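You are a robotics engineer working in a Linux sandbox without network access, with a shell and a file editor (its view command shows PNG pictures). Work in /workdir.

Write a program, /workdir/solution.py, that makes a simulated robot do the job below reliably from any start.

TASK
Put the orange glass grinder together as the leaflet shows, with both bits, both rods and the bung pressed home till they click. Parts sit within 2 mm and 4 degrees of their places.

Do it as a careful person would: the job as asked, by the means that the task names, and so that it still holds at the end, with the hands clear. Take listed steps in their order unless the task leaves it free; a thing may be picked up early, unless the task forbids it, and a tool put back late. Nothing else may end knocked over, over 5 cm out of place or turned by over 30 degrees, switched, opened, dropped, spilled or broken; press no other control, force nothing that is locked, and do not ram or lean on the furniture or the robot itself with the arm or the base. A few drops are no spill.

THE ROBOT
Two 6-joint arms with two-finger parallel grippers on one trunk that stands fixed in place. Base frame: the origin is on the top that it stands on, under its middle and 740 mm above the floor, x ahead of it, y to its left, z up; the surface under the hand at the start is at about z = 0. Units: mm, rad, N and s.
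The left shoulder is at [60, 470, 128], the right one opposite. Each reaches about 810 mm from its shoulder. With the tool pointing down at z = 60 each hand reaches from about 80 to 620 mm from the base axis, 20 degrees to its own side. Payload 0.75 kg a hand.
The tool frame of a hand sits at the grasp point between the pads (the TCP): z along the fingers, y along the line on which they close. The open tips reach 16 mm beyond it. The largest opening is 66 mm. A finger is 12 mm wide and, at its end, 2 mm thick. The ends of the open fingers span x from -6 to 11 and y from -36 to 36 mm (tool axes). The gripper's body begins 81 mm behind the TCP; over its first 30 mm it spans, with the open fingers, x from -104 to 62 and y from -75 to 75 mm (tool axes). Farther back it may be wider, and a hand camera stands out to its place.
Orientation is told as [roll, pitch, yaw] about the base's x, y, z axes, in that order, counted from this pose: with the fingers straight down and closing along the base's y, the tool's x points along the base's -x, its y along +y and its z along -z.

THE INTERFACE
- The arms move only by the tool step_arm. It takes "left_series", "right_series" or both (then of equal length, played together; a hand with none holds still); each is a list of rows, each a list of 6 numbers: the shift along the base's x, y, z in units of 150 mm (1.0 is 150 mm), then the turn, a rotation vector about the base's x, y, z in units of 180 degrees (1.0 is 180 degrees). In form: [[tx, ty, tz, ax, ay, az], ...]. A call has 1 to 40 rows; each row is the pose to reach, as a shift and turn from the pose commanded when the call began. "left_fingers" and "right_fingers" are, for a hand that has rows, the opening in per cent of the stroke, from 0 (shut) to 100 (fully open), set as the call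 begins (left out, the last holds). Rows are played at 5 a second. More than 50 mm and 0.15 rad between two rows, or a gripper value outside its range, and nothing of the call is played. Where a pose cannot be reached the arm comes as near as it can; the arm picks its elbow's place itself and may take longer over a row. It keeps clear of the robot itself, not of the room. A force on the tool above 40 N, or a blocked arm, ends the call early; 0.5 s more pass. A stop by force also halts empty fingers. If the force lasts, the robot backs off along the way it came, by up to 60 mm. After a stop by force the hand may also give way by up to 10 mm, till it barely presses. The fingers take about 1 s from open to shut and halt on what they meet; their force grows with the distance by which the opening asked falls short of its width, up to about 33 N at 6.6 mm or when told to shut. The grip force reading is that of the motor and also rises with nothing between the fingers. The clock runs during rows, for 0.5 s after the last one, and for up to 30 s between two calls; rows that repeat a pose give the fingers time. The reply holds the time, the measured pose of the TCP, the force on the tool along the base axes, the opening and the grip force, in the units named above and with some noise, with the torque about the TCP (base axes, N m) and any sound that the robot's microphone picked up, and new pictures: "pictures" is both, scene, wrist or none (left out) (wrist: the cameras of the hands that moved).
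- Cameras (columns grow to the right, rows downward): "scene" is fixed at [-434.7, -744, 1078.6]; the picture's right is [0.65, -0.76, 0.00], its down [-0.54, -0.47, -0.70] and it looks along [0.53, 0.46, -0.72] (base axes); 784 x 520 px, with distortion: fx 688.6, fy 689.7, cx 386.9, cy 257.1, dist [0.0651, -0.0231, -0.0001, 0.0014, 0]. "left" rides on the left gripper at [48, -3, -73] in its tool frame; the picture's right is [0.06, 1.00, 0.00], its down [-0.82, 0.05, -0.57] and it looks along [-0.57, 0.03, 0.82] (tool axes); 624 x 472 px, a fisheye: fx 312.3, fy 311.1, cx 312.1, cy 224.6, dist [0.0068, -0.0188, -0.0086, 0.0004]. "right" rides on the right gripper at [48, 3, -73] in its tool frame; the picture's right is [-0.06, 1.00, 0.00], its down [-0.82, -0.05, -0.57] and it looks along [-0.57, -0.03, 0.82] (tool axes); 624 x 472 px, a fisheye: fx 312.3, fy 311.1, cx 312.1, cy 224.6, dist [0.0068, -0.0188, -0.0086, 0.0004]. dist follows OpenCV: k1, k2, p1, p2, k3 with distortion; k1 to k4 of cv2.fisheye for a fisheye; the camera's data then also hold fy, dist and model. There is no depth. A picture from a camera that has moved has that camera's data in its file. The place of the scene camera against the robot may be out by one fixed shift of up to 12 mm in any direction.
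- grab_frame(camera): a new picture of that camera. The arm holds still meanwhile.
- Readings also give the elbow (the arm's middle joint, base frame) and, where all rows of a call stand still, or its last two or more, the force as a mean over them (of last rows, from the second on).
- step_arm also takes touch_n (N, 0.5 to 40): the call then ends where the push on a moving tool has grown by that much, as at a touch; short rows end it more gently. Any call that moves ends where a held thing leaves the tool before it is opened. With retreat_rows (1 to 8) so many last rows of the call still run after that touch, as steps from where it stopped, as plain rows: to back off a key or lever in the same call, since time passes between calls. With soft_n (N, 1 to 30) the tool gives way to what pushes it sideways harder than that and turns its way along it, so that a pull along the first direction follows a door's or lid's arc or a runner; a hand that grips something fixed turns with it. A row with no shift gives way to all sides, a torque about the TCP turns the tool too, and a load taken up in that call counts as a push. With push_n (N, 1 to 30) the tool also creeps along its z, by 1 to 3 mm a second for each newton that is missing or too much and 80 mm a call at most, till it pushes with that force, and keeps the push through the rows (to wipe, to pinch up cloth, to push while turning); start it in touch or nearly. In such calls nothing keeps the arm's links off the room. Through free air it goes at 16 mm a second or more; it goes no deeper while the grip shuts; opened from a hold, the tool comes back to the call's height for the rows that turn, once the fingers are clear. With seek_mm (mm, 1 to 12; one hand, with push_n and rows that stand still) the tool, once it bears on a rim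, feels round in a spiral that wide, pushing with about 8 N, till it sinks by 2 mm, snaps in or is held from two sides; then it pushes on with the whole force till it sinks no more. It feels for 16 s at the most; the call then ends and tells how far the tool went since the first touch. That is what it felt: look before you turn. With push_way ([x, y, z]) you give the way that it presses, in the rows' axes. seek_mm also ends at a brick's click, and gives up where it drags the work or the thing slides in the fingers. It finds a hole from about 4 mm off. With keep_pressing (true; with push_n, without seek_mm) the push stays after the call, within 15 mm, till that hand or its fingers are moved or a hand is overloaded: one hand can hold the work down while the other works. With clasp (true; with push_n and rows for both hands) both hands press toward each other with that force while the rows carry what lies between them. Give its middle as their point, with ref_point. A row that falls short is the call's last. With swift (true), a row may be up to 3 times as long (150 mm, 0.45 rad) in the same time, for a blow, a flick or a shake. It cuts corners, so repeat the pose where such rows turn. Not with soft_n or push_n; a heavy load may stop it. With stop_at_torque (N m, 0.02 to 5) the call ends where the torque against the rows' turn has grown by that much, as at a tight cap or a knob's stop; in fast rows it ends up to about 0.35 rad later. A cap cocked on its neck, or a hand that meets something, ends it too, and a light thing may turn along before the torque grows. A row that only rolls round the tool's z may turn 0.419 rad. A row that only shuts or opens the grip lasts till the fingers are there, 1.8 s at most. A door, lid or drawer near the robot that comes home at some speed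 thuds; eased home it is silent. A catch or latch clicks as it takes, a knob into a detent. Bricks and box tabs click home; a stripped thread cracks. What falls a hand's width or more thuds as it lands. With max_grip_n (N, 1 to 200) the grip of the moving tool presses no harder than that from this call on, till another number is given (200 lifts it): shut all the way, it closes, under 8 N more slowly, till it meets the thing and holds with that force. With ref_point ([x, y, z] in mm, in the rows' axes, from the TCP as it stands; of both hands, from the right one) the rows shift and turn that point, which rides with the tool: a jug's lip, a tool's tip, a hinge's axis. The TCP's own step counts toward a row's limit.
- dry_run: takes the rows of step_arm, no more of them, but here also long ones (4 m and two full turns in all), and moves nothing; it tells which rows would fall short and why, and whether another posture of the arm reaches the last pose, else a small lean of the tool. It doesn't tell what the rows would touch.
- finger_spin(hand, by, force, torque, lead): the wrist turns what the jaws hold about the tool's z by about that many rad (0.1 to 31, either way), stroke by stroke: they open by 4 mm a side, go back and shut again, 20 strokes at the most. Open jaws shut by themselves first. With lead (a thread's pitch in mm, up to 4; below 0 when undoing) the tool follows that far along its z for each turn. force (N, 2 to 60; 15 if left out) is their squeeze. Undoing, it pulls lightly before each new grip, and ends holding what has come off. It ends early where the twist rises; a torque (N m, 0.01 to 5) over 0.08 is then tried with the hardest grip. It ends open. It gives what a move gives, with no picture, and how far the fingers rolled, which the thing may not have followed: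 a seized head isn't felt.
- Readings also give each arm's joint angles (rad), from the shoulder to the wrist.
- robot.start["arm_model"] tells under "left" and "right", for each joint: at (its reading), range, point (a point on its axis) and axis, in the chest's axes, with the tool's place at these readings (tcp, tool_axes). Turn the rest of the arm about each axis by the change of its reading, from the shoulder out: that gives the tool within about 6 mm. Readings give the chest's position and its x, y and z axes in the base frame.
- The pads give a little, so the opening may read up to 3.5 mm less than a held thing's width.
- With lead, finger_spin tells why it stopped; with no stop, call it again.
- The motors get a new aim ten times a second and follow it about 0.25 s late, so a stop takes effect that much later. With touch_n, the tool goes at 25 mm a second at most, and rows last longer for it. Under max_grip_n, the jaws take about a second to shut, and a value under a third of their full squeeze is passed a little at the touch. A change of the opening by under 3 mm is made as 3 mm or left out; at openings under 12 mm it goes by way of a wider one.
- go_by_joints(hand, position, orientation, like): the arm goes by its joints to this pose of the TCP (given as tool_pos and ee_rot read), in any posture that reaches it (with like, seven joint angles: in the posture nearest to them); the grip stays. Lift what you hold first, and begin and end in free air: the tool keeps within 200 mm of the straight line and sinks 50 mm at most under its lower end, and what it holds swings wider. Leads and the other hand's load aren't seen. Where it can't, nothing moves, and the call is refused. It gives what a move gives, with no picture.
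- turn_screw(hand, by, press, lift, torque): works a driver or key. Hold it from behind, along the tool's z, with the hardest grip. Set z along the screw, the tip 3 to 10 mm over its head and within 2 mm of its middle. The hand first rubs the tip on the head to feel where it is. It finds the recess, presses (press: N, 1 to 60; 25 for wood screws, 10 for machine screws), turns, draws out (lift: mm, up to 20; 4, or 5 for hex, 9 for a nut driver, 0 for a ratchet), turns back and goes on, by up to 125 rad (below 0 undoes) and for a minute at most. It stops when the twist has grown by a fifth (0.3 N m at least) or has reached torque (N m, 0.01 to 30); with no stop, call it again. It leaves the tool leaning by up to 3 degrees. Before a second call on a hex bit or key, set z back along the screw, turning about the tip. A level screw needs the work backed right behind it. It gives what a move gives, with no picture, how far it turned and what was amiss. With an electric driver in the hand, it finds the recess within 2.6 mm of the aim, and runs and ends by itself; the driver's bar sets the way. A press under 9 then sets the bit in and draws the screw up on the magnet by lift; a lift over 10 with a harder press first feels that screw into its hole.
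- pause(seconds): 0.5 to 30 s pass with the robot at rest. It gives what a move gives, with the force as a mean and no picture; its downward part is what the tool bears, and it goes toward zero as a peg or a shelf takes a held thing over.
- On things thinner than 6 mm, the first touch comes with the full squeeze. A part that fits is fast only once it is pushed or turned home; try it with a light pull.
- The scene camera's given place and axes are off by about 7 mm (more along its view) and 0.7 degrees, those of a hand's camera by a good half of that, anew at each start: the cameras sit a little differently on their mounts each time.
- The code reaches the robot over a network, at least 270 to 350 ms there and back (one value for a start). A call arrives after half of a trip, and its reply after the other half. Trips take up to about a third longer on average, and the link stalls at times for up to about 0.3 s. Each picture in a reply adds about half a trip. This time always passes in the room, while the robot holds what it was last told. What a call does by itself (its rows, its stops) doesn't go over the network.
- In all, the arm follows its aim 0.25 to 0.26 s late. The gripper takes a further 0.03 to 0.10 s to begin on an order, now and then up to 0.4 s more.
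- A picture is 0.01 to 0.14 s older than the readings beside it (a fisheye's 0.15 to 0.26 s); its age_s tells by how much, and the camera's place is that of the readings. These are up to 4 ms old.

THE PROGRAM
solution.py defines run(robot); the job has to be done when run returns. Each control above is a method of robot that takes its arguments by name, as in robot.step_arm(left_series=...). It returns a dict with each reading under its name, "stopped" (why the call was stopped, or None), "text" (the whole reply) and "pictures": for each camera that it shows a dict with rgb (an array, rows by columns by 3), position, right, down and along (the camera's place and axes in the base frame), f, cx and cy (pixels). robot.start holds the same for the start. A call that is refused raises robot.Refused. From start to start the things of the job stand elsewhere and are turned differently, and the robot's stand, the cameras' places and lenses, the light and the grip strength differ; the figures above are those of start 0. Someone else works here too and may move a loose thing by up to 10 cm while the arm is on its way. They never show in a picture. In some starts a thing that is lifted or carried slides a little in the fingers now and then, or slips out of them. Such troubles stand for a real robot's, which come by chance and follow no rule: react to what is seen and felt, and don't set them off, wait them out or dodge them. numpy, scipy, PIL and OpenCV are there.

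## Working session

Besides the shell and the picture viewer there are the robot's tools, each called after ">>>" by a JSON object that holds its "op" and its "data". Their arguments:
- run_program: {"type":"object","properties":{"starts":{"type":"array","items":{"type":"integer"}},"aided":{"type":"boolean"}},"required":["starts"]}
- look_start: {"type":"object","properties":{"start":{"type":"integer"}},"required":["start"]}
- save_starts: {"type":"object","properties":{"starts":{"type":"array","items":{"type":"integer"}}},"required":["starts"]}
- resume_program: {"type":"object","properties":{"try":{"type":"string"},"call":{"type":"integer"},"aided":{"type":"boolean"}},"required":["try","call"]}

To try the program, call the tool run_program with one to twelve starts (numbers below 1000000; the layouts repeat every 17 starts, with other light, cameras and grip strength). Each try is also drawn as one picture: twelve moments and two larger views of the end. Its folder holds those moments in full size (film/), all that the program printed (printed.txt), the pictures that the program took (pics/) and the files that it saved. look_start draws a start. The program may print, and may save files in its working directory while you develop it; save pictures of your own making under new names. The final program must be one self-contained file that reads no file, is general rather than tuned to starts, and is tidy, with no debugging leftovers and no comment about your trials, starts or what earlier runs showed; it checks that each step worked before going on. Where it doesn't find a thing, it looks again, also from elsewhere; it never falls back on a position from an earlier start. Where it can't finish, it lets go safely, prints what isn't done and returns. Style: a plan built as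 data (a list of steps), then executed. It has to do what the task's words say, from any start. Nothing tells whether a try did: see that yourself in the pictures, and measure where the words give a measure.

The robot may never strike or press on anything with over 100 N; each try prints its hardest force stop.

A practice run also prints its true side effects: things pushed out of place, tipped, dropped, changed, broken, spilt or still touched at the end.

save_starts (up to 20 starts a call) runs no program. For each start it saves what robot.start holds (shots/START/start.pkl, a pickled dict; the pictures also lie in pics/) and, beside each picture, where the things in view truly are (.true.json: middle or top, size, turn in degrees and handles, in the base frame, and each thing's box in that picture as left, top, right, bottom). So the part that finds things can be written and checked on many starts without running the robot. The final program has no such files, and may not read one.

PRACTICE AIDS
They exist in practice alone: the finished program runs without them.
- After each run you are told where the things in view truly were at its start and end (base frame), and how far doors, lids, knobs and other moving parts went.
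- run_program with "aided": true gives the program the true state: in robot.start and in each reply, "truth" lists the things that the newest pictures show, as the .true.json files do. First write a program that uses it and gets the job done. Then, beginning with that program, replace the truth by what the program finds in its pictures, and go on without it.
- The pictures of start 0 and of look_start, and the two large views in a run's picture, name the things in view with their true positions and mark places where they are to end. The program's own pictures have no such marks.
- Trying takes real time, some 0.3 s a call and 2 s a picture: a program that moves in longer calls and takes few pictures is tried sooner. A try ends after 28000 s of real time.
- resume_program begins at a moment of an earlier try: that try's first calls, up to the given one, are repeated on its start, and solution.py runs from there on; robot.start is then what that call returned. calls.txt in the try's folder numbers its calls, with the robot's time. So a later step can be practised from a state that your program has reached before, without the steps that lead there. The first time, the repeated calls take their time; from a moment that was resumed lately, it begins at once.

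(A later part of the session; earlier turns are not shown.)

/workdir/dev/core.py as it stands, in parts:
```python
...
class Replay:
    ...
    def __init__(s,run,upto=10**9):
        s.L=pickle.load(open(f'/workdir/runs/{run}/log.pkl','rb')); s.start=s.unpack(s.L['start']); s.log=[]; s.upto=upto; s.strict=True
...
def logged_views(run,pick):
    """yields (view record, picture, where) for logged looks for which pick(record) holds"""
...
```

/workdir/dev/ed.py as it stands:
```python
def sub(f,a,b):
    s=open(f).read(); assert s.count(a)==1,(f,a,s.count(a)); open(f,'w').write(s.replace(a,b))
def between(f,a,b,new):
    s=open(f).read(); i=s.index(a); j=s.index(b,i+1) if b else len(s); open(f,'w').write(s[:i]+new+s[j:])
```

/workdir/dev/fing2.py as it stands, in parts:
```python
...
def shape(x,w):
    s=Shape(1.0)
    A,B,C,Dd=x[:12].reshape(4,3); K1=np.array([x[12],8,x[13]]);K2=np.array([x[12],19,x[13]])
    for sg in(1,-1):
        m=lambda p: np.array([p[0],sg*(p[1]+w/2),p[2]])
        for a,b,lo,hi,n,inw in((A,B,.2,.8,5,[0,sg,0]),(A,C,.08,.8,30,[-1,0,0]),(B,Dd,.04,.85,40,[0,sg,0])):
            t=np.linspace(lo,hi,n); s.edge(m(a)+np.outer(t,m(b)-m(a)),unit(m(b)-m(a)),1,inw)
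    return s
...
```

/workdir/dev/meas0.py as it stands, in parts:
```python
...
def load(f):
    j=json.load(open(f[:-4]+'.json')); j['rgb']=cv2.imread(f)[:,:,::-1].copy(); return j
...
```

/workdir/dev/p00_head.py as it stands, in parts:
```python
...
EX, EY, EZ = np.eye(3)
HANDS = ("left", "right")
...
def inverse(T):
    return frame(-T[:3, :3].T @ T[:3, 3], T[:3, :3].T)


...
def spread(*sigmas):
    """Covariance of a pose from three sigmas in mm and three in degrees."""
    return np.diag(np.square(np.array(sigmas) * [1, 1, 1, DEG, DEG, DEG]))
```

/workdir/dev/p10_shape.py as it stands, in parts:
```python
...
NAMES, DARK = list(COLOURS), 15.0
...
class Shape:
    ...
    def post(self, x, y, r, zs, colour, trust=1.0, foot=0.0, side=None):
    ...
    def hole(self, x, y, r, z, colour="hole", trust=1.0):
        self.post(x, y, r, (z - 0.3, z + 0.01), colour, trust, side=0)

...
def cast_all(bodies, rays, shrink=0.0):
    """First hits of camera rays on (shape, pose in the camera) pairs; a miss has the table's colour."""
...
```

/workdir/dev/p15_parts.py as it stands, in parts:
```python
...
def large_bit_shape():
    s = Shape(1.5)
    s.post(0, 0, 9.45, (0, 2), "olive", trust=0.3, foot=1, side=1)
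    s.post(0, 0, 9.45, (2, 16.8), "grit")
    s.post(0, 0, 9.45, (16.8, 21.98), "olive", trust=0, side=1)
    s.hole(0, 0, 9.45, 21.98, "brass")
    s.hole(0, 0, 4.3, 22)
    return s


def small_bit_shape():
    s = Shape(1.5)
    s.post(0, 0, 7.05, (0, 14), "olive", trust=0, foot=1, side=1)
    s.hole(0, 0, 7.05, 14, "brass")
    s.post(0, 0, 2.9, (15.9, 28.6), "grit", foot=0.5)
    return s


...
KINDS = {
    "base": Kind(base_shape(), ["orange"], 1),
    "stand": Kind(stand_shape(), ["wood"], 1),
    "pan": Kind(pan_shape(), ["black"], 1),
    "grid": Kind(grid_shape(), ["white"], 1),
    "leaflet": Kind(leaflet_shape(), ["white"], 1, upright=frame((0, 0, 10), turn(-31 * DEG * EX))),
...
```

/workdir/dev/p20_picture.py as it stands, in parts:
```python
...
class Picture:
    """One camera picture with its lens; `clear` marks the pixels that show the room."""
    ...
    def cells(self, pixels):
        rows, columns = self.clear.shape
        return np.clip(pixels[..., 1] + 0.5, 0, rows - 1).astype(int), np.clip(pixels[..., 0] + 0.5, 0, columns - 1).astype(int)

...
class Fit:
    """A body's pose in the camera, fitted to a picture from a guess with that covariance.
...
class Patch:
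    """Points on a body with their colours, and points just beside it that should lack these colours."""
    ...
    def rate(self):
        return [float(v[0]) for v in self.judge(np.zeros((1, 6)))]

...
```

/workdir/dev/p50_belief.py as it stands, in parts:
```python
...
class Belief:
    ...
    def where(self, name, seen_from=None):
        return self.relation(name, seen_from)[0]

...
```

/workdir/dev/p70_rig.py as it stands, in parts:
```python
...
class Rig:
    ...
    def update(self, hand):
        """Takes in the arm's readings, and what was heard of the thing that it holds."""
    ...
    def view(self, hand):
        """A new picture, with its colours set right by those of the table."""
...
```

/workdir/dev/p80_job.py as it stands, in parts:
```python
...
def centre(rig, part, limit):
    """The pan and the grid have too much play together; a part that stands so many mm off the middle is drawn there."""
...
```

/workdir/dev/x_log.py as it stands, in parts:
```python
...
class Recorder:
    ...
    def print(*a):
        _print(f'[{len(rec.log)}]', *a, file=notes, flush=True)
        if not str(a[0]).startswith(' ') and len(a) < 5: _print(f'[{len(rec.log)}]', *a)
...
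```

View /workdir/tmp/a.png

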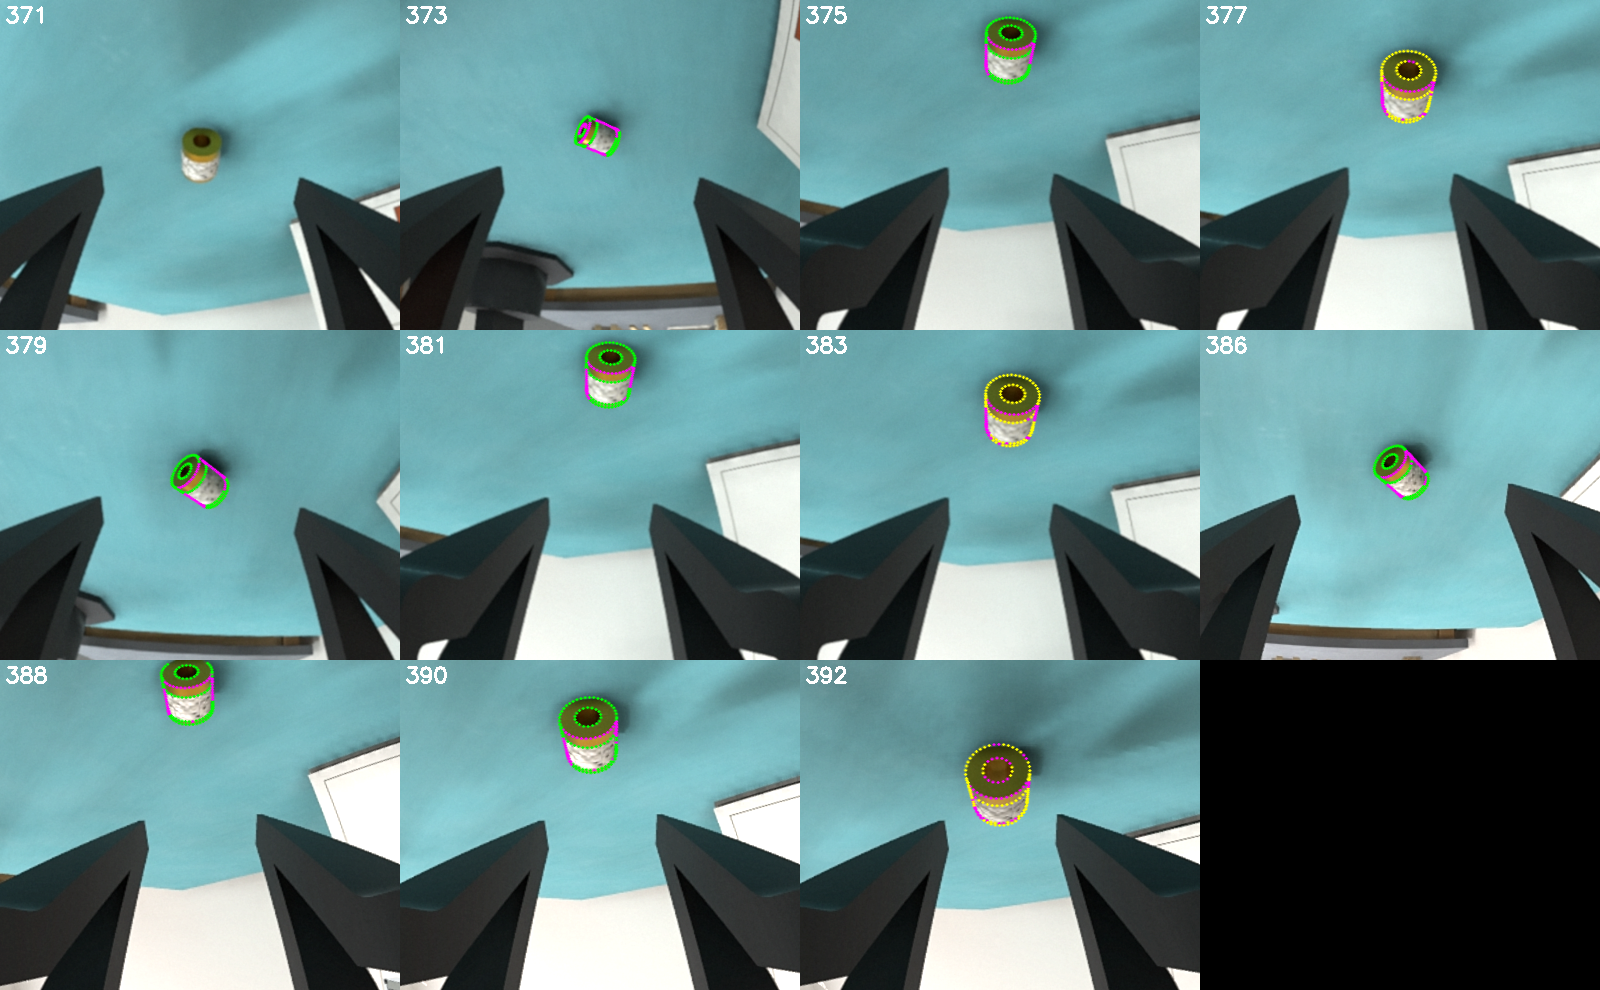

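```bash
cd /workdir/dev; cat p10_shape.py p20_picture.py
```

```text
# ------------------------------------------------------------------ shapes

# Colours of lit tops, by what factors they may look darker or lighter, and how much their tint varies.
COLOURS = dict(table=(75, 114, 110, 0.4, 1.5, 1), orange=(166, 90, 52, 0.35, 1.5, 1), white=(160, 160, 145, 0.48, 1.8, 1),
               black=(30, 31, 29, 0.0, 2.67, 1), grey=(100, 100, 90, 0.5, 2.5, 1), grit=(85, 90, 78, 0.4, 2.5, 1.1),
               red=(124, 36, 29, 0.3, 1.7, 1.6), yellow=(161, 145, 47, 0.35, 1.6, 1.1), brass=(130, 103, 38, 0.45, 2, 1.6),
               olive=(52, 60, 22, 0.5, 2.6, 1.6), steel=(85, 90, 82, 0.4, 2.2, 1.2), wood=(136, 116, 82, 0.45, 1.6, 1),
               hole=(21, 20, 12, 0.0, 2.5, 2.5))
NAMES, DARK = list(COLOURS), 15.0
TONES = np.log(np.array([c[:3] for c in COLOURS.values()]) + DARK)
SHINY = np.isin(NAMES, ["brass", "olive", "steel", "grit"])


class Shape:
    """A rigid thing made of boxes and upright cylinders, with sample points on its edges."""

    def __init__(self, pitch):
        self.pitch, self.period = pitch, 0
        self.boxes, self.posts, self.limbs, self.panes = [], [], [], []
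        self.points, self.tangents, self.inward = np.zeros((3, 0, 3))
        self.trust = np.zeros(0)

    def edge(self, points, tangents, trust, inward=(0, 0, 0)):
        self.points = np.vstack([self.points, points])
        self.tangents = np.vstack([self.tangents, np.broadcast_to(tangents, points.shape)])
        self.inward = np.vstack([self.inward, np.broadcast_to(inward, points.shape)])
        self.trust = np.r_[self.trust, np.broadcast_to(trust, len(points))]

    def stations(self, length):
        n = max(1, int(length / self.pitch + 0.43))
        return (np.arange(n) + 0.5) / n

    def line(self, a, b, trust=1.0):
        a, b = np.array(a, float), np.array(b, float)
        self.edge(a + np.outer(self.stations(np.linalg.norm(b - a)), b - a), unit(b - a), trust)

    def ring(self, x, y, z, r, trust=1.0):
        a = 2 * np.pi * self.stations(2 * np.pi * r * max(1, self.pitch / 1.5))
        c, s = np.cos(a), np.sin(a)
        self.edge(np.c_[x + r * c, y + r * s, z + 0 * a], np.c_[-s, c, 0 * a], trust)

    def box(self, xs, ys, zs, colour, trust=1.0, foot=0.0):
        xs, ys = sorted(xs), sorted(ys)
        self.boxes.append(np.r_[xs[0], ys[0], zs[0], xs[1], ys[1], zs[1], NAMES.index(colour)])
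        corners = [(xs[0], ys[0]), (xs[1], ys[0]), (xs[1], ys[1]), (xs[0], ys[1])]
        for a, b in zip(corners, corners[1:] + corners[:1]):
            if trust:
                self.line(a + (zs[1],), b + (zs[1],), trust)
                self.line(a + (zs[0],), a + (zs[1],), trust)
            if foot:
                self.line(a + (zs[0],), b + (zs[0],), foot)

    def post(self, x, y, r, zs, colour, trust=1.0, foot=0.0, side=None):
        self.posts.append(np.r_[x, y, r, zs, NAMES.index(colour)])
        side = trust if side is None else side
        if trust:
            self.ring(x, y, zs[1], r, trust)
        if foot:
            self.ring(x, y, zs[0], r, foot)
        if side:
            for s in self.stations((zs[1] - zs[0]) * max(1, self.pitch / 1.5)):
                self.limbs.append((x, y, zs[0] + s * (zs[1] - zs[0]), r, side))

    def hole(self, x, y, r, z, colour="hole", trust=1.0):
        self.post(x, y, r, (z - 0.3, z + 0.01), colour, trust, side=0)

    def spot(self, x, y, z, half, trust):
        """A dark square printed on a light top."""
        for way in (EX, EY, -EX, -EY):
            self.edge(np.array([[x, y, z]]) + half * way, np.cross(EZ, way), trust, -way)

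    def loaded(self, load):
        """This shape together with others, given as (shape, shift) pairs."""
        whole = Shape(self.pitch)
        for shape, (x, y, z) in [(self, (0, 0, 0))] + load:
            whole.boxes += [b + [x, y, z, x, y, z, 0] for b in shape.boxes]
            whole.posts += [p + [x, y, 0, z, z, 0] for p in shape.posts]
            whole.limbs += [np.add(limb, [x, y, z, 0, 0]) for limb in shape.limbs]
            whole.edge(shape.points + (x, y, z), shape.tangents, shape.trust, shape.inward)
        return whole if load else self

    def samples(self, eye):
        """Edge points as seen from eye: places, tangents, the way into printed squares, weights."""
        points, tangents, inward, trust = [self.points], [self.tangents], [self.inward], [self.trust]
        if self.limbs:
            limbs = np.array(self.limbs)
            to_eye = eye[:2] - limbs[:, :2]
            ratio = limbs[:, 3] / np.maximum(np.linalg.norm(to_eye, axis=1), 1e-6)
            for sign in (1, -1):
                a = np.arctan2(to_eye[:, 1], to_eye[:, 0]) + sign * np.arccos(np.minimum(ratio, 1))
                points.append(limbs[:, :3] + limbs[:, 3:4] * np.c_[np.cos(a), np.sin(a), 0 * a])
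                tangents.append(np.tile(EZ, (len(a), 1)))
                inward.append(np.zeros((len(a), 3)))
                trust.append(limbs[:, 4] * (ratio < 0.6))
        return [np.concatenate(v) for v in (points, tangents, inward, trust)]

    def bounds(self):
        """The lowest and the highest corner of a box round the thing."""
        corners = [b[i:i + 3] for b in self.boxes + self.panes for i in (0, 3)]
        corners += [np.r_[p[:2] + sign * p[2], p[4 if sign > 0 else 3]] for p in self.posts for sign in (-1, 1)]
        return np.min(corners or self.points, 0), np.max(corners or self.points, 0)

    def distance(self, points):
        """How far the points lie outside the thing."""
        best = np.full(len(points), np.inf)
        gaps = [np.maximum(b[:3] - points, points - b[3:6]) for b in self.boxes + self.panes]
        gaps += [np.c_[np.hypot(*(points[:, :2] - p[:2]).T) - p[2], np.maximum(p[3] - points[:, 2], points[:, 2] - p[4])]
                 for p in self.posts]
        for gap in gaps:
            best = np.minimum(best, np.linalg.norm(np.maximum(gap, 0), axis=1) + np.minimum(gap.max(1), 0))
        return best

    def cast(self, eye, rays, shrink=0.0):
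        """First hits of rays from eye: distances, normals, colour numbers."""
        n = len(rays)
        rays = np.where(np.abs(rays) < 1e-9, 1e-9, rays)
        best, normal, colour = np.full(n, np.inf), np.zeros((n, 3)), np.zeros(n, int)
        for b in self.boxes:
            t0, t1 = (b[:3] + shrink - eye) / rays, (b[3:6] - shrink - eye) / rays
            near = np.minimum(t0, t1)
            t = near.max(1)
            hit = (t < np.maximum(t0, t1).min(1)) & (t > 0) & (t < best)
            best[hit], colour[hit] = t[hit], b[6]
            normal[hit] = -np.sign(rays[hit]) * (near[hit] == t[hit, None])
        flat = np.sum(rays[:, :2] ** 2, 1)
        for p in self.posts:
            o = eye[:2] - p[:2]
            mid = -(rays[:, :2] @ o) / flat
            square = mid ** 2 - (o @ o - (p[2] - shrink) ** 2) / flat
            half = np.sqrt(np.maximum(square, 0))
            t0, t1 = (p[3] + shrink - eye[2]) / rays[:, 2], (p[4] - shrink - eye[2]) / rays[:, 2]
            t = np.maximum(mid - half, np.minimum(t0, t1))
            hit = (square > 0) & (t < np.minimum(mid + half, np.maximum(t0, t1))) & (t > 0) & (t < best)
            best[hit], colour[hit] = t[hit], p[5]
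            wall = np.c_[(o + t[hit, None] * rays[hit, :2]) / p[2], np.zeros(hit.sum())]
            normal[hit] = np.where((t == mid - half)[hit, None], wall, -np.sign(rays[hit, 2:]) * EZ)
        return best, normal, colour


def cast_all(bodies, rays, shrink=0.0):
    """First hits of camera rays on (shape, pose in the camera) pairs; a miss has the table's colour."""
    n = len(rays)
    best, normal, colour = np.full(n, np.inf), np.zeros((n, 3)), np.zeros(n, int)
    for shape, T in bodies:
        low, high = shape.bounds
        middle = apply(T, (low + high) / 2)
        near = np.flatnonzero(middle @ middle - np.maximum(rays @ middle, 0) ** 2 < np.sum((high - low + 2 - 2 * shrink) ** 2) / 4)
        if len(near):
            t, normals, colours = shape.cast(inverse(T)[:3, 3], rays[near] @ T[:3, :3], shrink)
            hit = t < best[near]
            best[near[hit]], normal[near[hit]], colour[near[hit]] = t[hit], normals[hit] @ T[:3, :3].T, colours[hit]
    return best, normal, colour

# ------------------------------------------------------------------ pictures


class Picture:
    """One camera picture with its lens; `clear` marks the pixels that show the room."""

    def __init__(self, data, gain=1.0):
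        self.rgb = (np.asarray(data["rgb"]) * np.float32(gain)).astype(np.float32)
        self.maps = {}
        self.focal = np.array([data["f"], data.get("fy", data["f"])])
        self.centre = np.array([data["cx"], data["cy"]])
        self.dist = np.array(data.get("dist", [0, 0, 0, 0, 0]), float)
        self.fisheye = data.get("model") == "fisheye"
        axes = np.array([data["right"], data["down"], data["along"]], float).T
        self.read = frame(data["position"], Rotation.from_matrix(axes).as_matrix())
        rows, columns = self.rgb.shape[:2]
        self.clear = np.zeros((rows, columns), np.uint8)
        self.clear[3:-3, 3:-3] = 1
        if self.fisheye:
            v, u = np.mgrid[:rows, :columns]
            self.clear[np.hypot(u - self.centre[0], v - self.centre[1]) > 0.98 * self.focal[0]] = 0

    def bend(self, t):
        k, s = self.dist, t * t
        if self.fisheye:
            return t * (1 + s * (k[0] + s * (k[1] + s * (k[2] + s * k[3]))))
        return t * (1 + s * (k[0] + s * k[1]))

    def project(self, P):
        r = np.maximum(np.hypot(P[..., 0], P[..., 1]), 1e-9)
        t = np.minimum(np.arctan2(r, P[..., 2]), 1.5 if self.fisheye else 0.9)
        return P[..., :2] * (self.bend(t if self.fisheye else np.tan(t)) / r)[..., None] * self.focal + self.centre

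    def rays(self, pixels):
        m = (np.asarray(pixels, float) - self.centre) / self.focal
        r = np.maximum(np.linalg.norm(m, axis=-1, keepdims=True), 1e-9)
        t = np.minimum(r, 1.4)
        for _ in range(6):
            t = np.minimum(t + r - self.bend(t), 1.5)
        t = t if self.fisheye else np.arctan(t)
        return np.concatenate([m / r * np.sin(t), np.cos(t)], -1)

    def cells(self, pixels):
        rows, columns = self.clear.shape
        return np.clip(pixels[..., 1] + 0.5, 0, rows - 1).astype(int), np.clip(pixels[..., 0] + 0.5, 0, columns - 1).astype(int)

    def shows(self, pixels):
        return self.clear[self.cells(pixels)] > 0

    def likeness(self, colour):
        """How much each pixel looks like that colour, from 0 to 1."""
        if colour not in self.maps:
            *rgb, darkest, lightest, play = COLOURS[colour]
            seen = cv2.GaussianBlur(self.rgb, (3, 3), 0.7)
            level = np.clip(seen @ np.ones(3, np.float32) / sum(rgb), darkest, lightest)
            miss = np.log((seen + DARK) / (level[..., None] * np.float32(rgb) + DARK))
            redder, yellower = 1 / 0.15 / play, 1 / 0.2 / play
            miss = np.square(miss @ np.float32([[redder, 0, 2], [-redder, yellower, 2], [0, -yellower, 2]])) @ np.ones(3, np.float32)
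            self.maps[colour] = 1 / (1 + miss ** 2)
        return self.maps[colour]

    def colours(self, pixels):
        pixels = pixels.astype(np.float32)
        return cv2.remap(self.rgb, pixels[..., 0], pixels[..., 1], cv2.INTER_CUBIC, borderMode=cv2.BORDER_REPLICATE)


class Outline:
    """The edges of a body that a picture should show, and the edges found near them.

    Away from the bare table, a crease or a shiny face may show with any contrast; in a hand,
    either side of an edge may lie in shadow.
    """

    WEIGH = np.eye(3) - 0.4 / 3

    def __init__(self, picture, shape, T, others, up, parent):
        self.picture = picture
        points, tangents, inward, trust = shape.samples(inverse(T)[:3, 3])
        P = apply(T, points)
        pixels = picture.project(P)
        along = (picture.project(P + 0.1 * tangents @ T[:3, :3].T) - pixels) / 0.1
        normals = unit(along) @ np.array([[0, 1], [-1, 0]])
        index = np.flatnonzero((trust > 0) & picture.shows(pixels))
        bodies = [(shape, T)] + others
        depth = cast_all(bodies, unit(P[index]), 0.2)[0]
        index = index[depth > np.linalg.norm(P[index], axis=1) - 0.3]
        sides = []
        for sign in (-1, 1):
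            t, normal, colour = cast_all(bodies, picture.rays(pixels[index] + sign * 1.3 * normals[index]))
            shade = np.where(np.isinf(t), 0, np.log(0.6 + 0.4 * np.clip(normal @ up, -0.3, 1)))
            sides.append((np.minimum(t, 1e4), TONES[colour] + shade[:, None], colour))
        change = sides[1][1] - sides[0][1]
        into = picture.project(P[index] + inward[index] @ T[:3, :3].T) - pixels[index]
        into = np.sum(into * normals[index], 1)
        printed = np.any(inward[index] != 0, axis=1)
        change[printed] = np.outer(np.sign(into[printed]), TONES[NAMES.index("grey")] - TONES[NAMES.index("white")])
        change = change @ self.WEIGH
        size = np.linalg.norm(change, axis=1)
        apart = np.abs(sides[1][0] - sides[0][0]) > 0.03 * sides[0][0]
        keep = np.where(printed, np.abs(into) > 0.6, (size > 0.08) | apart)
        self.index = index = index[keep]
        self.points, self.normals, self.pixels = points[index], normals[index], pixels[index]
        shadows = np.outer(~printed, (0, -0.35, 0.35) if parent in HANDS else (0,))
        self.ways = unit(change[:, None] + shadows[..., None])[keep] * (size[keep] > 0.08)[:, None, None]
        self.size = size[keep]
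        unsure = ((sides[0][2] == sides[1][2]) & ~printed | SHINY[sides[0][2]] | SHINY[sides[1][2]]) & (parent is not None)
        self.least = np.where((unsure | (size <= 0.08))[keep], 0.6, 0.25)[:, None]
        length = np.linalg.norm(along[index], axis=1) * min(shape.pitch, 3.0)
        self.weight = trust[index] * np.minimum(1, length / 4) * np.clip(self.size / 0.4, 0.3, 1)
        self.slopes = self.derivative(T)

    def derivative(self, T):
        """Pixels that each point moves across its edge for a nudge of the body."""
        P = apply(T, self.points)
        moves = [self.picture.project(P + 0.05 * T[:3, k]) - self.picture.project(P - 0.05 * T[:3, k]) for k in range(3)]
        shift = np.stack([np.sum(m * self.normals, 1) for m in moves], 1) / 0.1
        return np.c_[shift, np.cross(self.points, shift)]

    def search(self, reach, count=4):
        """Keeps the best edges within reach pixels of each point: their offsets and strengths."""
        steps = np.arange(-np.ceil(reach) - 3, np.ceil(reach) + 3.1, 0.5)
        spots = self.pixels[:, None] + steps[:, None] * self.normals[:, None]
        along = (self.normals @ np.array([[0, -1], [1, 0]]))[:, None]
        profile = sum(self.picture.colours(spots + k * along) for k in (-1.1, 0, 1.1)) / 3
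        slope = gaussian_filter1d(profile, 1.3, axis=1, order=1) * 2
        level = np.maximum(gaussian_filter1d(profile, 4, axis=1), 0) + DARK
        relative = (slope / level) @ self.WEIGH
        signed = np.einsum("nsc,nkc->nsk", relative, self.ways).max(2)
        whole = np.linalg.norm(relative, axis=2)
        strength = np.maximum(signed, 0) / np.maximum(whole, 1e-6)
        strength = self.least + (1 - self.least) * strength ** 2
        strength *= whole ** 2 / (whole ** 2 + (0.025 + 0.04 * self.size[:, None]) ** 2)
        sharp = np.linalg.norm(gaussian_filter1d((np.maximum(profile, 0) / 100) ** 2, 1.3, axis=1, order=1), axis=2)
        a, b, c = sharp[:, :-2], sharp[:, 1:-1], sharp[:, 2:]
        peak = (b > a) & (b >= c) & self.picture.shows(spots[:, 1:-1]) & (np.abs(steps[1:-1]) <= reach)
        where = steps[1:-1] + 0.25 * (a - c) / np.minimum(a - 2 * b + c, -1e-9)
        strength = strength[:, 1:-1] * peak
        best = np.argsort(-strength, axis=1)[:, :count]
        self.found = np.take_along_axis(where, best, 1)
        self.strength = np.take_along_axis(strength, best, 1)

    def match(self, moved, sigma):
        """For points moved by so many pixels: the gap to the best edge, and how well it agrees."""
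        gaps = self.found - moved[..., None]
        merit = self.strength * np.exp(-0.5 * (gaps / sigma) ** 2)
        best = merit.argmax(-1)[..., None]
        return np.take_along_axis(gaps, best, -1)[..., 0], np.take_along_axis(merit, best, -1)[..., 0]


class Fit:
    """A body's pose in the camera, fitted to a picture from a guess with that covariance.

    `info` and `pull` are the normal equations of the picture alone, for a nudge of `pose`;
    `score` is the share of the expected edges that was found, `support` their amount, and
    `merit` that amount less something for those that are missing.
    """

    NOISE = 0.55

    def __init__(self, picture, shape, guess, covariance, others=(), up=-EZ, parent=None, slack=None, seed=0):
        self.pose, self.score, self.support, self.merit = guess, 0.0, 0.0, 0.0
        self.info, self.pull = np.zeros((6, 6)), np.zeros(6)
        prior = np.linalg.inv(covariance)
        for stage, sigma in enumerate((1.6, 1.1, 0.7, 0.6)):
            self.outline = o = Outline(picture, shape, self.pose, list(others), up, parent)
            if o.weight.sum() < 4:
                return
            d = np.zeros(6)
            if stage == 0:
                if slack:
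                    covariance = np.linalg.inv(prior + o.slopes.T @ o.slopes / (len(o.slopes) * slack ** 2) * 3)
                doubt = np.sqrt(np.percentile(np.einsum("ni,ij,nj->n", o.slopes, covariance, o.slopes), 85))
                o.search(np.clip(3 * doubt, 4, 45), 4 if doubt < 4 else 7)
                d = self.explore(o, covariance, doubt, np.random.default_rng(seed))
            else:
                o.search(6 if stage == 1 else 3, 3)
            gone = offset(guess, self.pose)
            for _ in range(6):
                gap, merit = o.match(o.slopes @ d, sigma)
                weighted = o.slopes.T * (o.weight * merit / self.NOISE ** 2)
                self.info, self.pull = weighted @ o.slopes, weighted @ gap
                step = np.linalg.solve(self.info + prior, self.pull - prior @ (gone + d))
                d, self.pull = d + step, self.pull - self.info @ step
            self.pose = nudge(self.pose, d)
        self.each = o.match(o.slopes @ d, 0.9)[1]  #D
        self.support = float(o.weight @ o.match(o.slopes @ d, 0.9)[1])
        self.score, self.merit = self.support / o.weight.sum(), self.support - 0.3 * o.weight.sum()

    @staticmethod
    def explore(o, covariance, doubt, rng):
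        """The best nudge among many drawn from the covariance and then drawn closer together."""
        if doubt < 0.8:
            return np.zeros(6)
        pick = rng.permutation(len(o.weight))[:260]
        slopes, weight = o.slopes[pick], o.weight[pick] / o.weight[pick].sum()
        grid = np.arange(-60, 60.1, 0.5)
        gaps = o.found[pick, None] - grid[:, None]
        root = np.linalg.cholesky(covariance)
        draws = 1.3 * rng.standard_normal((2500 if doubt > 2.5 else 500, 6))
        draws[0] = 0
        sigma, scatter = max(1.5, 0.3 * doubt), 0.5
        for stage in range(7):
            table = np.max(o.strength[pick, None] * np.exp(-0.5 * (gaps / sigma) ** 2), axis=2)
            cells = np.clip(np.rint(draws @ (slopes @ root).T * 2 + 120), 0, 240).astype(int)
            value = table[np.arange(len(pick)), cells] @ weight - 0.002 * np.sum(draws ** 2, 1)
            best = draws[np.argsort(-value)[:max(4, 40 >> stage // 2)]]
            draws = np.vstack([best, np.repeat(best, 800 // len(best), 0)])
            draws[len(best):] += scatter * rng.standard_normal((len(draws) - len(best), 6)) * rng.random((len(draws) - len(best), 1))
            sigma, scatter = max(1.1, 0.75 * sigma), 0.7 * scatter
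        return root @ best[0]



class Patch:
    """Points on a body with their colours, and points just beside it that should lack these colours."""

    SPOTS = np.sin(np.random.default_rng(0).uniform(-1.9, 1.9, (420, 3)))

    def __init__(self, picture, shape, T, others=()):
        self.picture, self.pose = picture, T
        low, high = shape.bounds
        rim = np.clip(0.05 * max(high - low), 2.5, 12)
        rays = unit(apply(T, (low + high) / 2 + self.SPOTS * ((high - low) / 2 + rim)))
        depth, _, colour = cast_all([(shape, T)], rays)
        beside = np.isinf(depth)
        depth = np.where(beside, cast_all([(shape, T)], rays, -rim)[0], depth)
        behind, _, backdrop = cast_all(others, rays)
        self.own = [NAMES[i] for i in np.unique(colour[~beside]) if np.mean(colour[~beside] == i) > 0.12]
        keep = np.isfinite(depth) & (depth < behind + rim * beside)
        keep &= ~beside | ~np.isin(backdrop, [NAMES.index(c) for c in self.own])
        self.share = np.sum(keep & ~beside) / max(1, np.sum(~beside))
        self.points = apply(inverse(T), rays[keep] * depth[keep, None])
        self.colour = np.where(beside, -1, colour)[keep]
        self.colour[(self.points[:, 2] > 130) & beside[keep]] = -2

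    def judge(self, nudges):
        """For each nudge: its merit, how well the colours agree, and the share of the body in view."""
        R = self.pose[:3, :3] @ Rotation.from_rotvec(nudges[:, 3:]).as_matrix()
        P = self.points @ R.transpose(0, 2, 1) + apply(self.pose, nudges[:, :3])[:, None]
        v, u = self.picture.cells(self.picture.project(P.astype(np.float32)))
        shown, fits = self.picture.clear[v, u], np.zeros(u.shape)
        inside, beside = self.colour >= 0, self.colour == -1
        for i in np.unique(self.colour[inside]):
            fits[:, self.colour == i] = self.picture.likeness(NAMES[i])[v[:, self.colour == i], u[:, self.colour == i]]
        for colour in self.own:
            fits[:, beside] = np.maximum(fits[:, beside], self.picture.likeness(colour)[v[:, beside], u[:, beside]])
        good, bad = (fits * shown) @ inside, (fits * shown) @ beside
        merit = (good - 0.45 * (shown @ inside.astype(float))) / (1 + inside.sum()) - 0.5 * bad / (1 + beside.sum())
        agreement = good / (1 + shown @ inside.astype(float)) * (1 - bad / (1 + shown @ beside.astype(float)))
        return merit, agreement, self.share * (shown @ inside.astype(float)) / (1 + inside.sum())

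    def rate(self):
        return [float(v[0]) for v in self.judge(np.zeros((1, 6)))]

    def search(self, covariance, rounds=6):
        """The pose of most merit among many drawn from the covariance and then drawn closer together."""
        rng, root = np.random.default_rng(0), np.linalg.cholesky(covariance)
        draws, scatter = 1.3 * rng.standard_normal((300, 6)), 0.6
        draws[0] = 0
        for _ in range(rounds):
            value = self.judge(draws @ root.T)[0] - 0.002 * np.sum(draws ** 2, 1)
            best = draws[np.argsort(-value)[:6]]
            draws = np.vstack([best, np.repeat(best, 18, 0) + scatter * rng.standard_normal((108, 6)) * rng.random((108, 1))])
            scatter *= 0.65
        return nudge(self.pose, root @ best[0])
```

```bash
cd /workdir/dev; cat t_rest.py; cat t_all.py; cat t_track.py; grep -n "\.up\b\|up=" p??_*.py; grep -n "read\b" p20_picture.py p30_hand.py p55_view.py p70_rig.py
```

```text
"""t_rest.py NAME RUN... : the ratings of each rest in the logged looks that found the loose thing"""
from core import *
import sys,glob
name=sys.argv[1]; kind=KINDS[name]
for d in sorted(sum((glob.glob(f'/workdir/runs/{p}*') for p in sys.argv[2:]),[])):
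    run=d.split('/')[-1]; cnt=0
    for v,p,W in logged_views(run,lambda v:not v['held'] and any(n['name']==name and n['ok'] for n in v['notes'])):
        if W[name][2,3]>40: continue
        cnt+=1
        if cnt>3: break
        cam=W[v['hand']+' camera']; c=apply(W[name],kind.middle); out=[]
        for rest in kind.rests:
            best=None
            for yaw in ([0] if abs(rest[2,2])>.99 else range(0,360,30)):
                T=frame(rotation=turn(EZ*yaw*DEG))@rest; ray=unit(c-cam[:3,3]); m=apply(T,kind.middle)
                T[:3,3]+=cam[:3,3]+ray*(m[2]-cam[2,3])/ray[2]-m
                class V: picture=p; up=cam[2,:3]
                s=Sight(V,kind.shape,inverse(cam)@T,lying(T,3,10)+STILL+spread(.3,.3,1,.2,.2,.2),[])
                if best is None or s.worth>best.worth: best=s
            out.append(f"{best.score:.2f}x{best.agreement:.2f} s{best.support:4.1f}/{best.fit.outline.weight.sum() if best.fit else 0:4.1f}")
        print(run,v['call'],f"d{np.linalg.norm(c-cam[:3,3]):.0f} a{angle_between(cam[:3,3]-c,EZ)/DEG:.0f}",' | '.join(out))
"""t_all.py RUN... : logged fits done anew; mean scores then and now"""
from core import *
import sys,glob
res=collections.defaultdict(list)
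for d in sorted(sum((glob.glob(f'/workdir/runs/{p}*') for p in sys.argv[1:]),[])):
    for v,p,W in logged_views(d.split('/')[-1],lambda v:v['call']%3==0):
        cam=W[v['hand']+' camera']
        for n in v['notes']:
            if n['ok']:
                name=n['name']; others=[(KINDS[m].shape,inverse(cam)@W[m]) for m in W if m in KINDS and m!=name]
                parent=v['hand'] if v['held']==name else None if W[name][2,3]<15 and 'rod' not in name else 'base'
                f=Fit(p,KINDS[name].shape,n['pose'],spread(*[.3]*6),others,cam[2,:3],parent)
                res[name.replace('first ','').replace('second ',''),'held' if parent in HANDS else parent or 'table'].append((n['score'],f.score))
for k in sorted(res): a=np.array(res[k]); print(k,len(a),a.mean(0).round(2),np.percentile(a,10,axis=0).round(2))
"""t_track.py THING RUN... : each look at the held thing anew, from the pose that it had when first looked at over the seat"""
from core import *
import sys,glob
name=sys.argv[1]
def setup(rig,v,p,W,H):
    h=v['hand']; b=Belief(rig.arms.values()); b.P*=1e-4
    b.place(h+' camera',inverse(W[h])@W[h+' camera'],h,spread(*[.03]*6))
    A=b.where(h)@inverse(W[h])
    for n in KINDS:
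        if n in W and n!=name: b.place(n,A@W[n],None,spread(*[.1]*6))
    b.place(name,H,h,spread(.2,.1,.2,.2,.3,.2))
    view=View(b,h,p); view.up=W[h+' camera'][2,:3]
    return b,view
for d in sorted(sum((glob.glob(f'/workdir/runs/{p}*') for p in sys.argv[2:]),[])):
    run=d.split('/')[-1]; rig=Rig(Replay(run)); out=[]; H=None; last=-99; scores={}
    for v,p,W in logged_views(run,lambda v:v['held']==name):
        h=v['hand']
        if H is None or h!=hand: H=inverse(W[h])@W[name]; hand=h; scores={}; H0=H
        b,view=setup(rig,v,p,W,H); b.scores=scores
        ok=view.follow(name,0.01); H=b.where(name,h); s=view.sight(name)
        out.append(f"{v['call']}:{s.score:.2f}{'' if ok else '!'}"+(f"({np.linalg.norm((H-H0)[:3,3]):.0f})" if np.linalg.norm((H-H0)[:3,3])>1.2 else ''))
    print(run,' '.join(out))
p20_picture.py:161:    def __init__(self, picture, shape, guess, covariance, others=(), up=-EZ, parent=None, slack=None, seed=0):
p55_view.py:27:            fit = functools.partial(Fit, picture, shape, others=others, up=view.up, parent=parent)
p55_view.py:49:        self.up, self.seen, self.hints = belief.where(self.camera)[2, :3], [], []
p20_picture.py:16:        self.read = frame(data["position"], Rotation.from_matrix(axes).as_matrix())
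p30_hand.py:28:    fits = [Fit(picture, finger_shape(opening), inverse(drawn), spread(3, 3, 5, 0.25, 0.25, 0.25), seed=seed)
p55_view.py:5:STILL = spread(0.1, 0.1, 0.15, 0.05, 0.05, 0.05)
p55_view.py:30:                beside = [fit(self.fit.pose @ frame(shape.period * way), spread(1, 1, 1, 1, 1, 1)) for way in (EX, -EX, EY, -EY)]
p55_view.py:69:        return spread(mm, mm, mm, degrees, degrees, degrees)
p55_view.py:164:                sights.append(self.attempt(KINDS["leaflet"].shape, guess, A @ lying(T, 8, 8) @ A.T + spread(1, 1, 1, 1, 0.3, 0.3), ["leaflet"]))
p55_view.py:188:            self.belief.place(rider, frame(shift), name, spread(0.6, 0.6, 0.3, 1.5, 1.5, 0.5))
p55_view.py:202:            return [spread(1.5, 1.5, 1.5, 2, 2, 2), spread(4, 4, 4, 5, 5, 5)]
p55_view.py:204:        return [A @ (spread(mm, 0.3, mm, 0.7, degrees, 0.7) + 16 * np.outer(down, down)) @ A.T for mm, degrees in ((1, 2), (2.5, 9))]
p55_view.py:247:    return A @ (spread(mm, mm, 3, 6, 6, degrees) if askew else spread(mm, mm, 0.2, 0.15, 0.15, degrees)) @ A.T
p70_rig.py:33:            self.belief.place(hand + " camera", mount, hand, spread(0.3, 0.3, 0.3, 0.2, 0.2, 0.2))
```

```bash
cd /workdir/dev; export OMP_NUM_THREADS=1; cat > t_bits.py <<'EOF'
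"""t_bits.py : scores and agreements of logged fits of the bits, anew"""
from core import *
import sys,glob,os
C='/workdir/tmp/bits.pkl'
if not os.path.exists(C):
    cases=[]
    for d in sorted(glob.glob('/workdir/runs/03[023]_*')):
        run=d.split('/')[-1]
        for v,p,W in logged_views(run,lambda v:(v['call']%2==0 or run=='033_start13') and any('bit' in n['name'] for n in v['notes'])):
            cam=W[v['hand']+' camera']; L=None
            for n in v['notes'][-1:]:
                name=n['name']
                if 'bit' in name and n['pose'] is not None and n['score']>0.4:
                    parent=v['hand'] if v['held']==name else None if W[name][2,3]<15 else 'base'
                    p.maps={}; q=p.__dict__.copy(); q['rgb']=cv2.imencode('.png',np.clip(p.rgb*200,0,65535).astype(np.uint16))[1]; q['clear']=cv2.imencode('.png',p.clear)[1]; q['up']=cam[2,:3]
                    cases.append((run,v['call'],name,parent,W[name][2,2]>.9,q,n['pose'],{m:inverse(cam)@W[m] for m in W if m in KINDS and m!=name}))
    pickle.dump(cases,open(C,'wb'))
def cases():
    for run,call,name,parent,upright,q,T,others in pickle.load(open(C,'rb')):
        p=Picture.__new__(Picture); p.__dict__.update(q); p.rgb=cv2.imdecode(q['rgb'],-1).astype(np.float32)/200; p.clear=cv2.imdecode(q['clear'],-1); p.maps={}
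        yield run,call,name,parent,upright,p,T,[(KINDS[m].shape,X) for m,X in others.items()]
if __name__=='__main__':
    for a in sys.argv[1:]: exec(a)
    res=collections.defaultdict(list)
    for run,call,name,parent,upright,p,T,others in cases():
        kw=dict(up=p.up) if 'up' in Fit.__init__.__code__.co_varnames else {}
        f=Fit(p,KINDS[name].shape,T,spread(*[.3]*6),others,parent=parent,**kw)
        res[name,'held' if parent in HANDS else parent or 'table',bool(upright)].append((f.score,Patch(p,KINDS[name].shape,f.pose,others).rate()[1],f.support))
    for k in sorted(res): a=np.array(res[k]); print(k,len(a),a.mean(0).round(2),np.percentile(a,10,axis=0).round(2))
EOF
time python t_bits.py
```

```text
('large bit', 'base', True) 5 [ 0.63  0.24 44.86] [ 0.59  0.06 36.01]
('large bit', 'held', False) 4 [ 0.81  0.54 57.61] [ 0.79  0.51 56.16]
('large bit', 'held', True) 124 [ 0.74  0.29 53.04] [ 0.68  0.06 37.25]
('large bit', 'table', False) 37 [ 0.53  0.46 49.69] [ 0.48  0.36 36.14]
('large bit', 'table', True) 53 [ 0.68  0.65 65.3 ] [ 0.63  0.6  48.2 ]
('small bit', 'base', True) 12 [ 0.58  0.09 30.69] [ 0.54  0.07 27.73]
('small bit', 'held', True) 148 [ 0.63  0.16 31.92] [ 0.57  0.02 28.56]
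('small bit', 'table', True) 38 [ 0.59  0.52 28.46] [ 0.54  0.35 10.23]
real	1m0.006s
user	0m53.745s
sys	0m2.445s
```

```bash
cd /workdir/dev; export OMP_NUM_THREADS=1; python - <<'EOF'
from ed import *
f="p20_picture.py"
between(f, "    def __init__(self, data, gain=1.0):", "    def cells(self, pixels):", '''    def __init__(self, data, gain=1.0):
        self.rgb, self.maps = (np.asarray(data["rgb"]) * np.float32(gain)).astype(np.float32), {}
        self.focal, self.centre = np.array([data["f"], data["fy"]]), np.array([data["cx"], data["cy"]])
        self.dist, self.up = data["dist"], np.array([data[axis][2] for axis in ("right", "down", "along")])
        v, u = np.indices(self.rgb.shape[:2])
        self.clear = np.pad(np.hypot(u - self.centre[0], v - self.centre[1])[3:-3, 3:-3] < 0.98 * self.focal[0], 3).astype(np.uint8)

    def bend(self, t):
        k, s = self.dist, t * t
        return t * (1 + s * (k[0] + s * (k[1] + s * (k[2] + s * k[3]))))

    def project(self, P):
        r = np.maximum(np.hypot(P[..., 0], P[..., 1]), 1e-9)
        return P[..., :2] * (self.bend(np.minimum(np.arctan2(r, P[..., 2]), 1.5)) / r)[..., None] * self.focal + self.centre

    def rays(self, pixels):
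        m = (np.asarray(pixels, float) - self.centre) / self.focal
        r = np.maximum(np.linalg.norm(m, axis=-1, keepdims=True), 1e-9)
        t = np.minimum(r, 1.4)
        for _ in range(6):
            t = np.minimum(t + r - self.bend(t), 1.5)
        return np.concatenate([m / r * np.sin(t), np.cos(t)], -1)

    def lit(self, colours, normals):
        """The colours that faces with these normals show."""
        return np.where(normals @ self.up > 0.6, FACING_UP[colours], colours)

''')
sub(f, '"""One camera picture with its lens;', '"""One picture of a fisheye camera with its lens;')
sub(f, "def __init__(self, picture, shape, T, others, up, parent):", "def __init__(self, picture, shape, T, others, parent):")
sub(f, "np.clip(normal @ up, -0.3, 1)", "np.clip(normal @ picture.up, -0.3, 1)")
sub(f, "TONES[colour] + shade[:, None]", "TONES[picture.lit(colour, normal)] + shade[:, None]")
sub(f, "others=(), up=-EZ, parent=None,", "others=(), parent=None,")
sub(f, "list(others), up, parent)", "list(others), parent)")
sub(f, """        depth, _, colour = cast_all([(shape, T)], rays)
        beside = np.isinf(depth)
""", """        depth, normal, colour = cast_all([(shape, T)], rays)
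        beside, colour = np.isinf(depth), picture.lit(colour, normal)
""")
sub("p10_shape.py", """SHINY = np.isin(NAMES, ["brass", "olive", "steel", "grit"])
""", """SHINY = np.isin(NAMES, ["olive", "steel", "grit"])
FACING_UP = np.array([NAMES.index({"olive": "brass", "grit": "white"}.get(name, name)) for name in NAMES])
""")
sub("p55_view.py", "others=others, up=view.up, parent=parent", "others=others, parent=parent")
sub("p55_view.py", "self.up, self.seen, self.hints = belief.where(self.camera)[2, :3], [], []", "self.seen, self.hints = [], []")
f="p15_parts.py"
sub(f, """    s.post(0, 0, 9.45, (16.8, 21.98), "olive", trust=0, side=1)
    s.hole(0, 0, 9.45, 21.98, "brass")
    s.hole(0, 0, 4.3, 22)
""", """    s.post(0, 0, 9.45, (16.8, 22), "olive")
    s.post(0, 0, 4.3, (-0.01, 22.01), "hole", foot=1, side=0)
""")
sub(f, """    s.post(0, 0, 7.05, (0, 14), "olive", trust=0, foot=1, side=1)
    s.hole(0, 0, 7.05, 14, "brass")
""", """    s.post(0, 0, 7.05, (0, 14), "olive", foot=1)
    s.post(0, 0, 4.3, (-0.01, 1), "hole", trust=0, foot=1)
""")
sub("p10_shape.py", """    def hole(self, x, y, r, z, colour="hole", trust=1.0):
        self.post(x, y, r, (z - 0.3, z + 0.01), colour, trust, side=0)""", """    def hole(self, x, y, r, z, trust=1.0):
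        self.post(x, y, r, (z - 0.3, z + 0.01), "hole", trust, side=0)""")
sub("t_all.py", "others,cam[2,:3],parent", "others,parent")
EOF
grep -n "hole(" p15_parts.py; python t_bits.py; for g in "110,115,100" "135,138,122"; do python t_bits.py "COLOURS['grit']=($g,0.3,2,1.1); TONES[NAMES.index('grit')]=np.log(np.array(($g))+DARK)" & done; wait
```

```text
16:        s.hole(k * SOCKET_X, SOCKET_Y, 5.65, TOP)
31:    s.hole(0, 20, 7.1, 16)
43:    s.hole(36, -40, 5.95, PLATE)
98:        s.hole(k * SOCKET_X, 0, 5.6, 32, trust=0.3)
108:        s.hole(x, 0, 5.9, STAND_TOP - 0.3)
('large bit', 'base', True) 5 [ 0.63  0.24 44.86] [ 0.59  0.06 36.  ]
('large bit', 'held', False) 4 [ 0.81  0.42 70.06] [ 0.8   0.37 68.81]
('large bit', 'held', True) 124 [ 0.74  0.29 53.04] [ 0.68  0.06 37.19]
('large bit', 'table', False) 37 [ 0.59  0.71 56.85] [ 0.54  0.64 44.24]
('large bit', 'table', True) 53 [ 0.68  0.65 65.29] [ 0.63  0.6  48.19]
('small bit', 'base', True) 12 [ 0.59  0.19 29.3 ] [ 0.54  0.07 25.33]
('small bit', 'held', True) 148 [ 0.59  0.2  28.9 ] [ 0.53  0.02 23.38]
('small bit', 'table', True) 38 [ 0.61  0.53 29.59] [ 0.52  0.36 11.48]
('large bit', 'base', True) 5 [ 0.62  0.23 45.19] [ 0.59  0.04 36.37]
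('large bit', 'held', False) 4 [ 0.81  0.42 69.95] [ 0.79  0.37 68.7 ]
('large bit', 'held', True) 124 [ 0.73  0.28 52.64] [ 0.66  0.04 35.34]
('large bit', 'table', False) 37 [ 0.61  0.71 57.13] [ 0.54  0.64 44.02]
('large bit', 'table', True) 53 [ 0.69  0.68 65.85] [ 0.62  0.62 49.16]
('small bit', 'base', True) 12 [ 0.6   0.19 29.97] [ 0.56  0.05 26.3 ]
('small bit', 'held', True) 148 [ 0.61  0.19 29.6 ] [ 0.55  0.01 24.29]
('small bit', 'table', True) 38 [ 0.62  0.56 30.09] [ 0.53  0.4  11.55]
('large bit', 'base', True) 5 [ 0.63  0.24 45.73] [ 0.59  0.05 36.43]
('large bit', 'held', False) 4 [ 0.81  0.43 70.02] [ 0.8   0.37 68.77]
('large bit', 'held', True) 124 [ 0.74  0.28 53.07] [ 0.67  0.05 36.61]
('large bit', 'table', False) 37 [ 0.6   0.71 57.02] [ 0.54  0.64 44.1 ]
('large bit', 'table', True) 53 [ 0.68  0.66 65.76] [ 0.63  0.61 48.85]
('small bit', 'base', True) 12 [ 0.59  0.19 29.63] [ 0.55  0.06 25.78]
('small bit', 'held', True) 148 [ 0.6  0.2 29.4] [ 0.55  0.02 24.02]
('small bit', 'table', True) 38 [ 0.62  0.55 29.92] [ 0.53  0.37 11.51]
```

```bash
cd /workdir/dev; export OMP_NUM_THREADS=1; for g in "110,115,100" "135,138,122"; do python t_bits.py "COLOURS['grit']=($g,0.3,2,1.1); i=NAMES.index('grit'); TONES[i]=np.log(np.array(($g))+DARK); FACING_UP[i]=i" > /tmp/o_${g:0:3}.txt & done; wait; cat /tmp/o_110.txt /tmp/o_135.txt;  python t_bits.py "i=NAMES.index('grit'); FACING_UP[i]=i"
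```

```text
('large bit', 'base', True) 5 [ 0.63  0.24 45.73] [ 0.59  0.05 36.43]
('large bit', 'held', False) 4 [ 0.82  0.66 70.68] [ 0.8   0.63 69.39]
('large bit', 'held', True) 124 [ 0.74  0.28 53.07] [ 0.67  0.05 36.61]
('large bit', 'table', False) 37 [ 0.59  0.68 55.4 ] [ 0.53  0.62 41.59]
('large bit', 'table', True) 53 [ 0.68  0.66 65.76] [ 0.63  0.61 48.85]
('small bit', 'base', True) 12 [ 0.6   0.09 30.93] [ 0.55  0.06 27.98]
('small bit', 'held', True) 148 [ 0.63  0.16 31.59] [ 0.57  0.02 28.32]
('small bit', 'table', True) 38 [ 0.6   0.54 29.02] [ 0.55  0.37 10.68]
('large bit', 'base', True) 5 [ 0.62  0.23 45.19] [ 0.59  0.04 36.37]
('large bit', 'held', False) 4 [ 0.81  0.63 70.25] [ 0.8   0.59 68.97]
('large bit', 'held', True) 124 [ 0.73  0.28 52.64] [ 0.66  0.04 35.34]
('large bit', 'table', False) 37 [ 0.61  0.7  56.76] [ 0.54  0.63 43.6 ]
('large bit', 'table', True) 53 [ 0.69  0.68 65.85] [ 0.62  0.62 49.16]
('small bit', 'base', True) 12 [ 0.6   0.08 30.4 ] [ 0.56  0.05 27.19]
('small bit', 'held', True) 148 [ 0.62  0.16 30.56] [ 0.57  0.01 25.95]
('small bit', 'table', True) 38 [ 0.61  0.55 30.05] [ 0.53  0.4  11.38]
('large bit', 'base', True) 5 [ 0.63  0.24 44.86] [ 0.59  0.06 36.  ]
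('large bit', 'held', False) 4 [ 0.82  0.64 70.92] [ 0.8   0.61 69.61]
('large bit', 'held', True) 124 [ 0.74  0.29 53.04] [ 0.68  0.06 37.19]
('large bit', 'table', False) 37 [ 0.55  0.66 53.11] [ 0.51  0.61 39.57]
('large bit', 'table', True) 53 [ 0.68  0.65 65.29] [ 0.63  0.6  48.19]
('small bit', 'base', True) 12 [ 0.58  0.09 30.67] [ 0.54  0.07 27.72]
('small bit', 'held', True) 148 [ 0.63  0.16 31.88] [ 0.57  0.02 28.48]
('small bit', 'table', True) 38 [ 0.59  0.52 28.45] [ 0.54  0.35 10.23]
```

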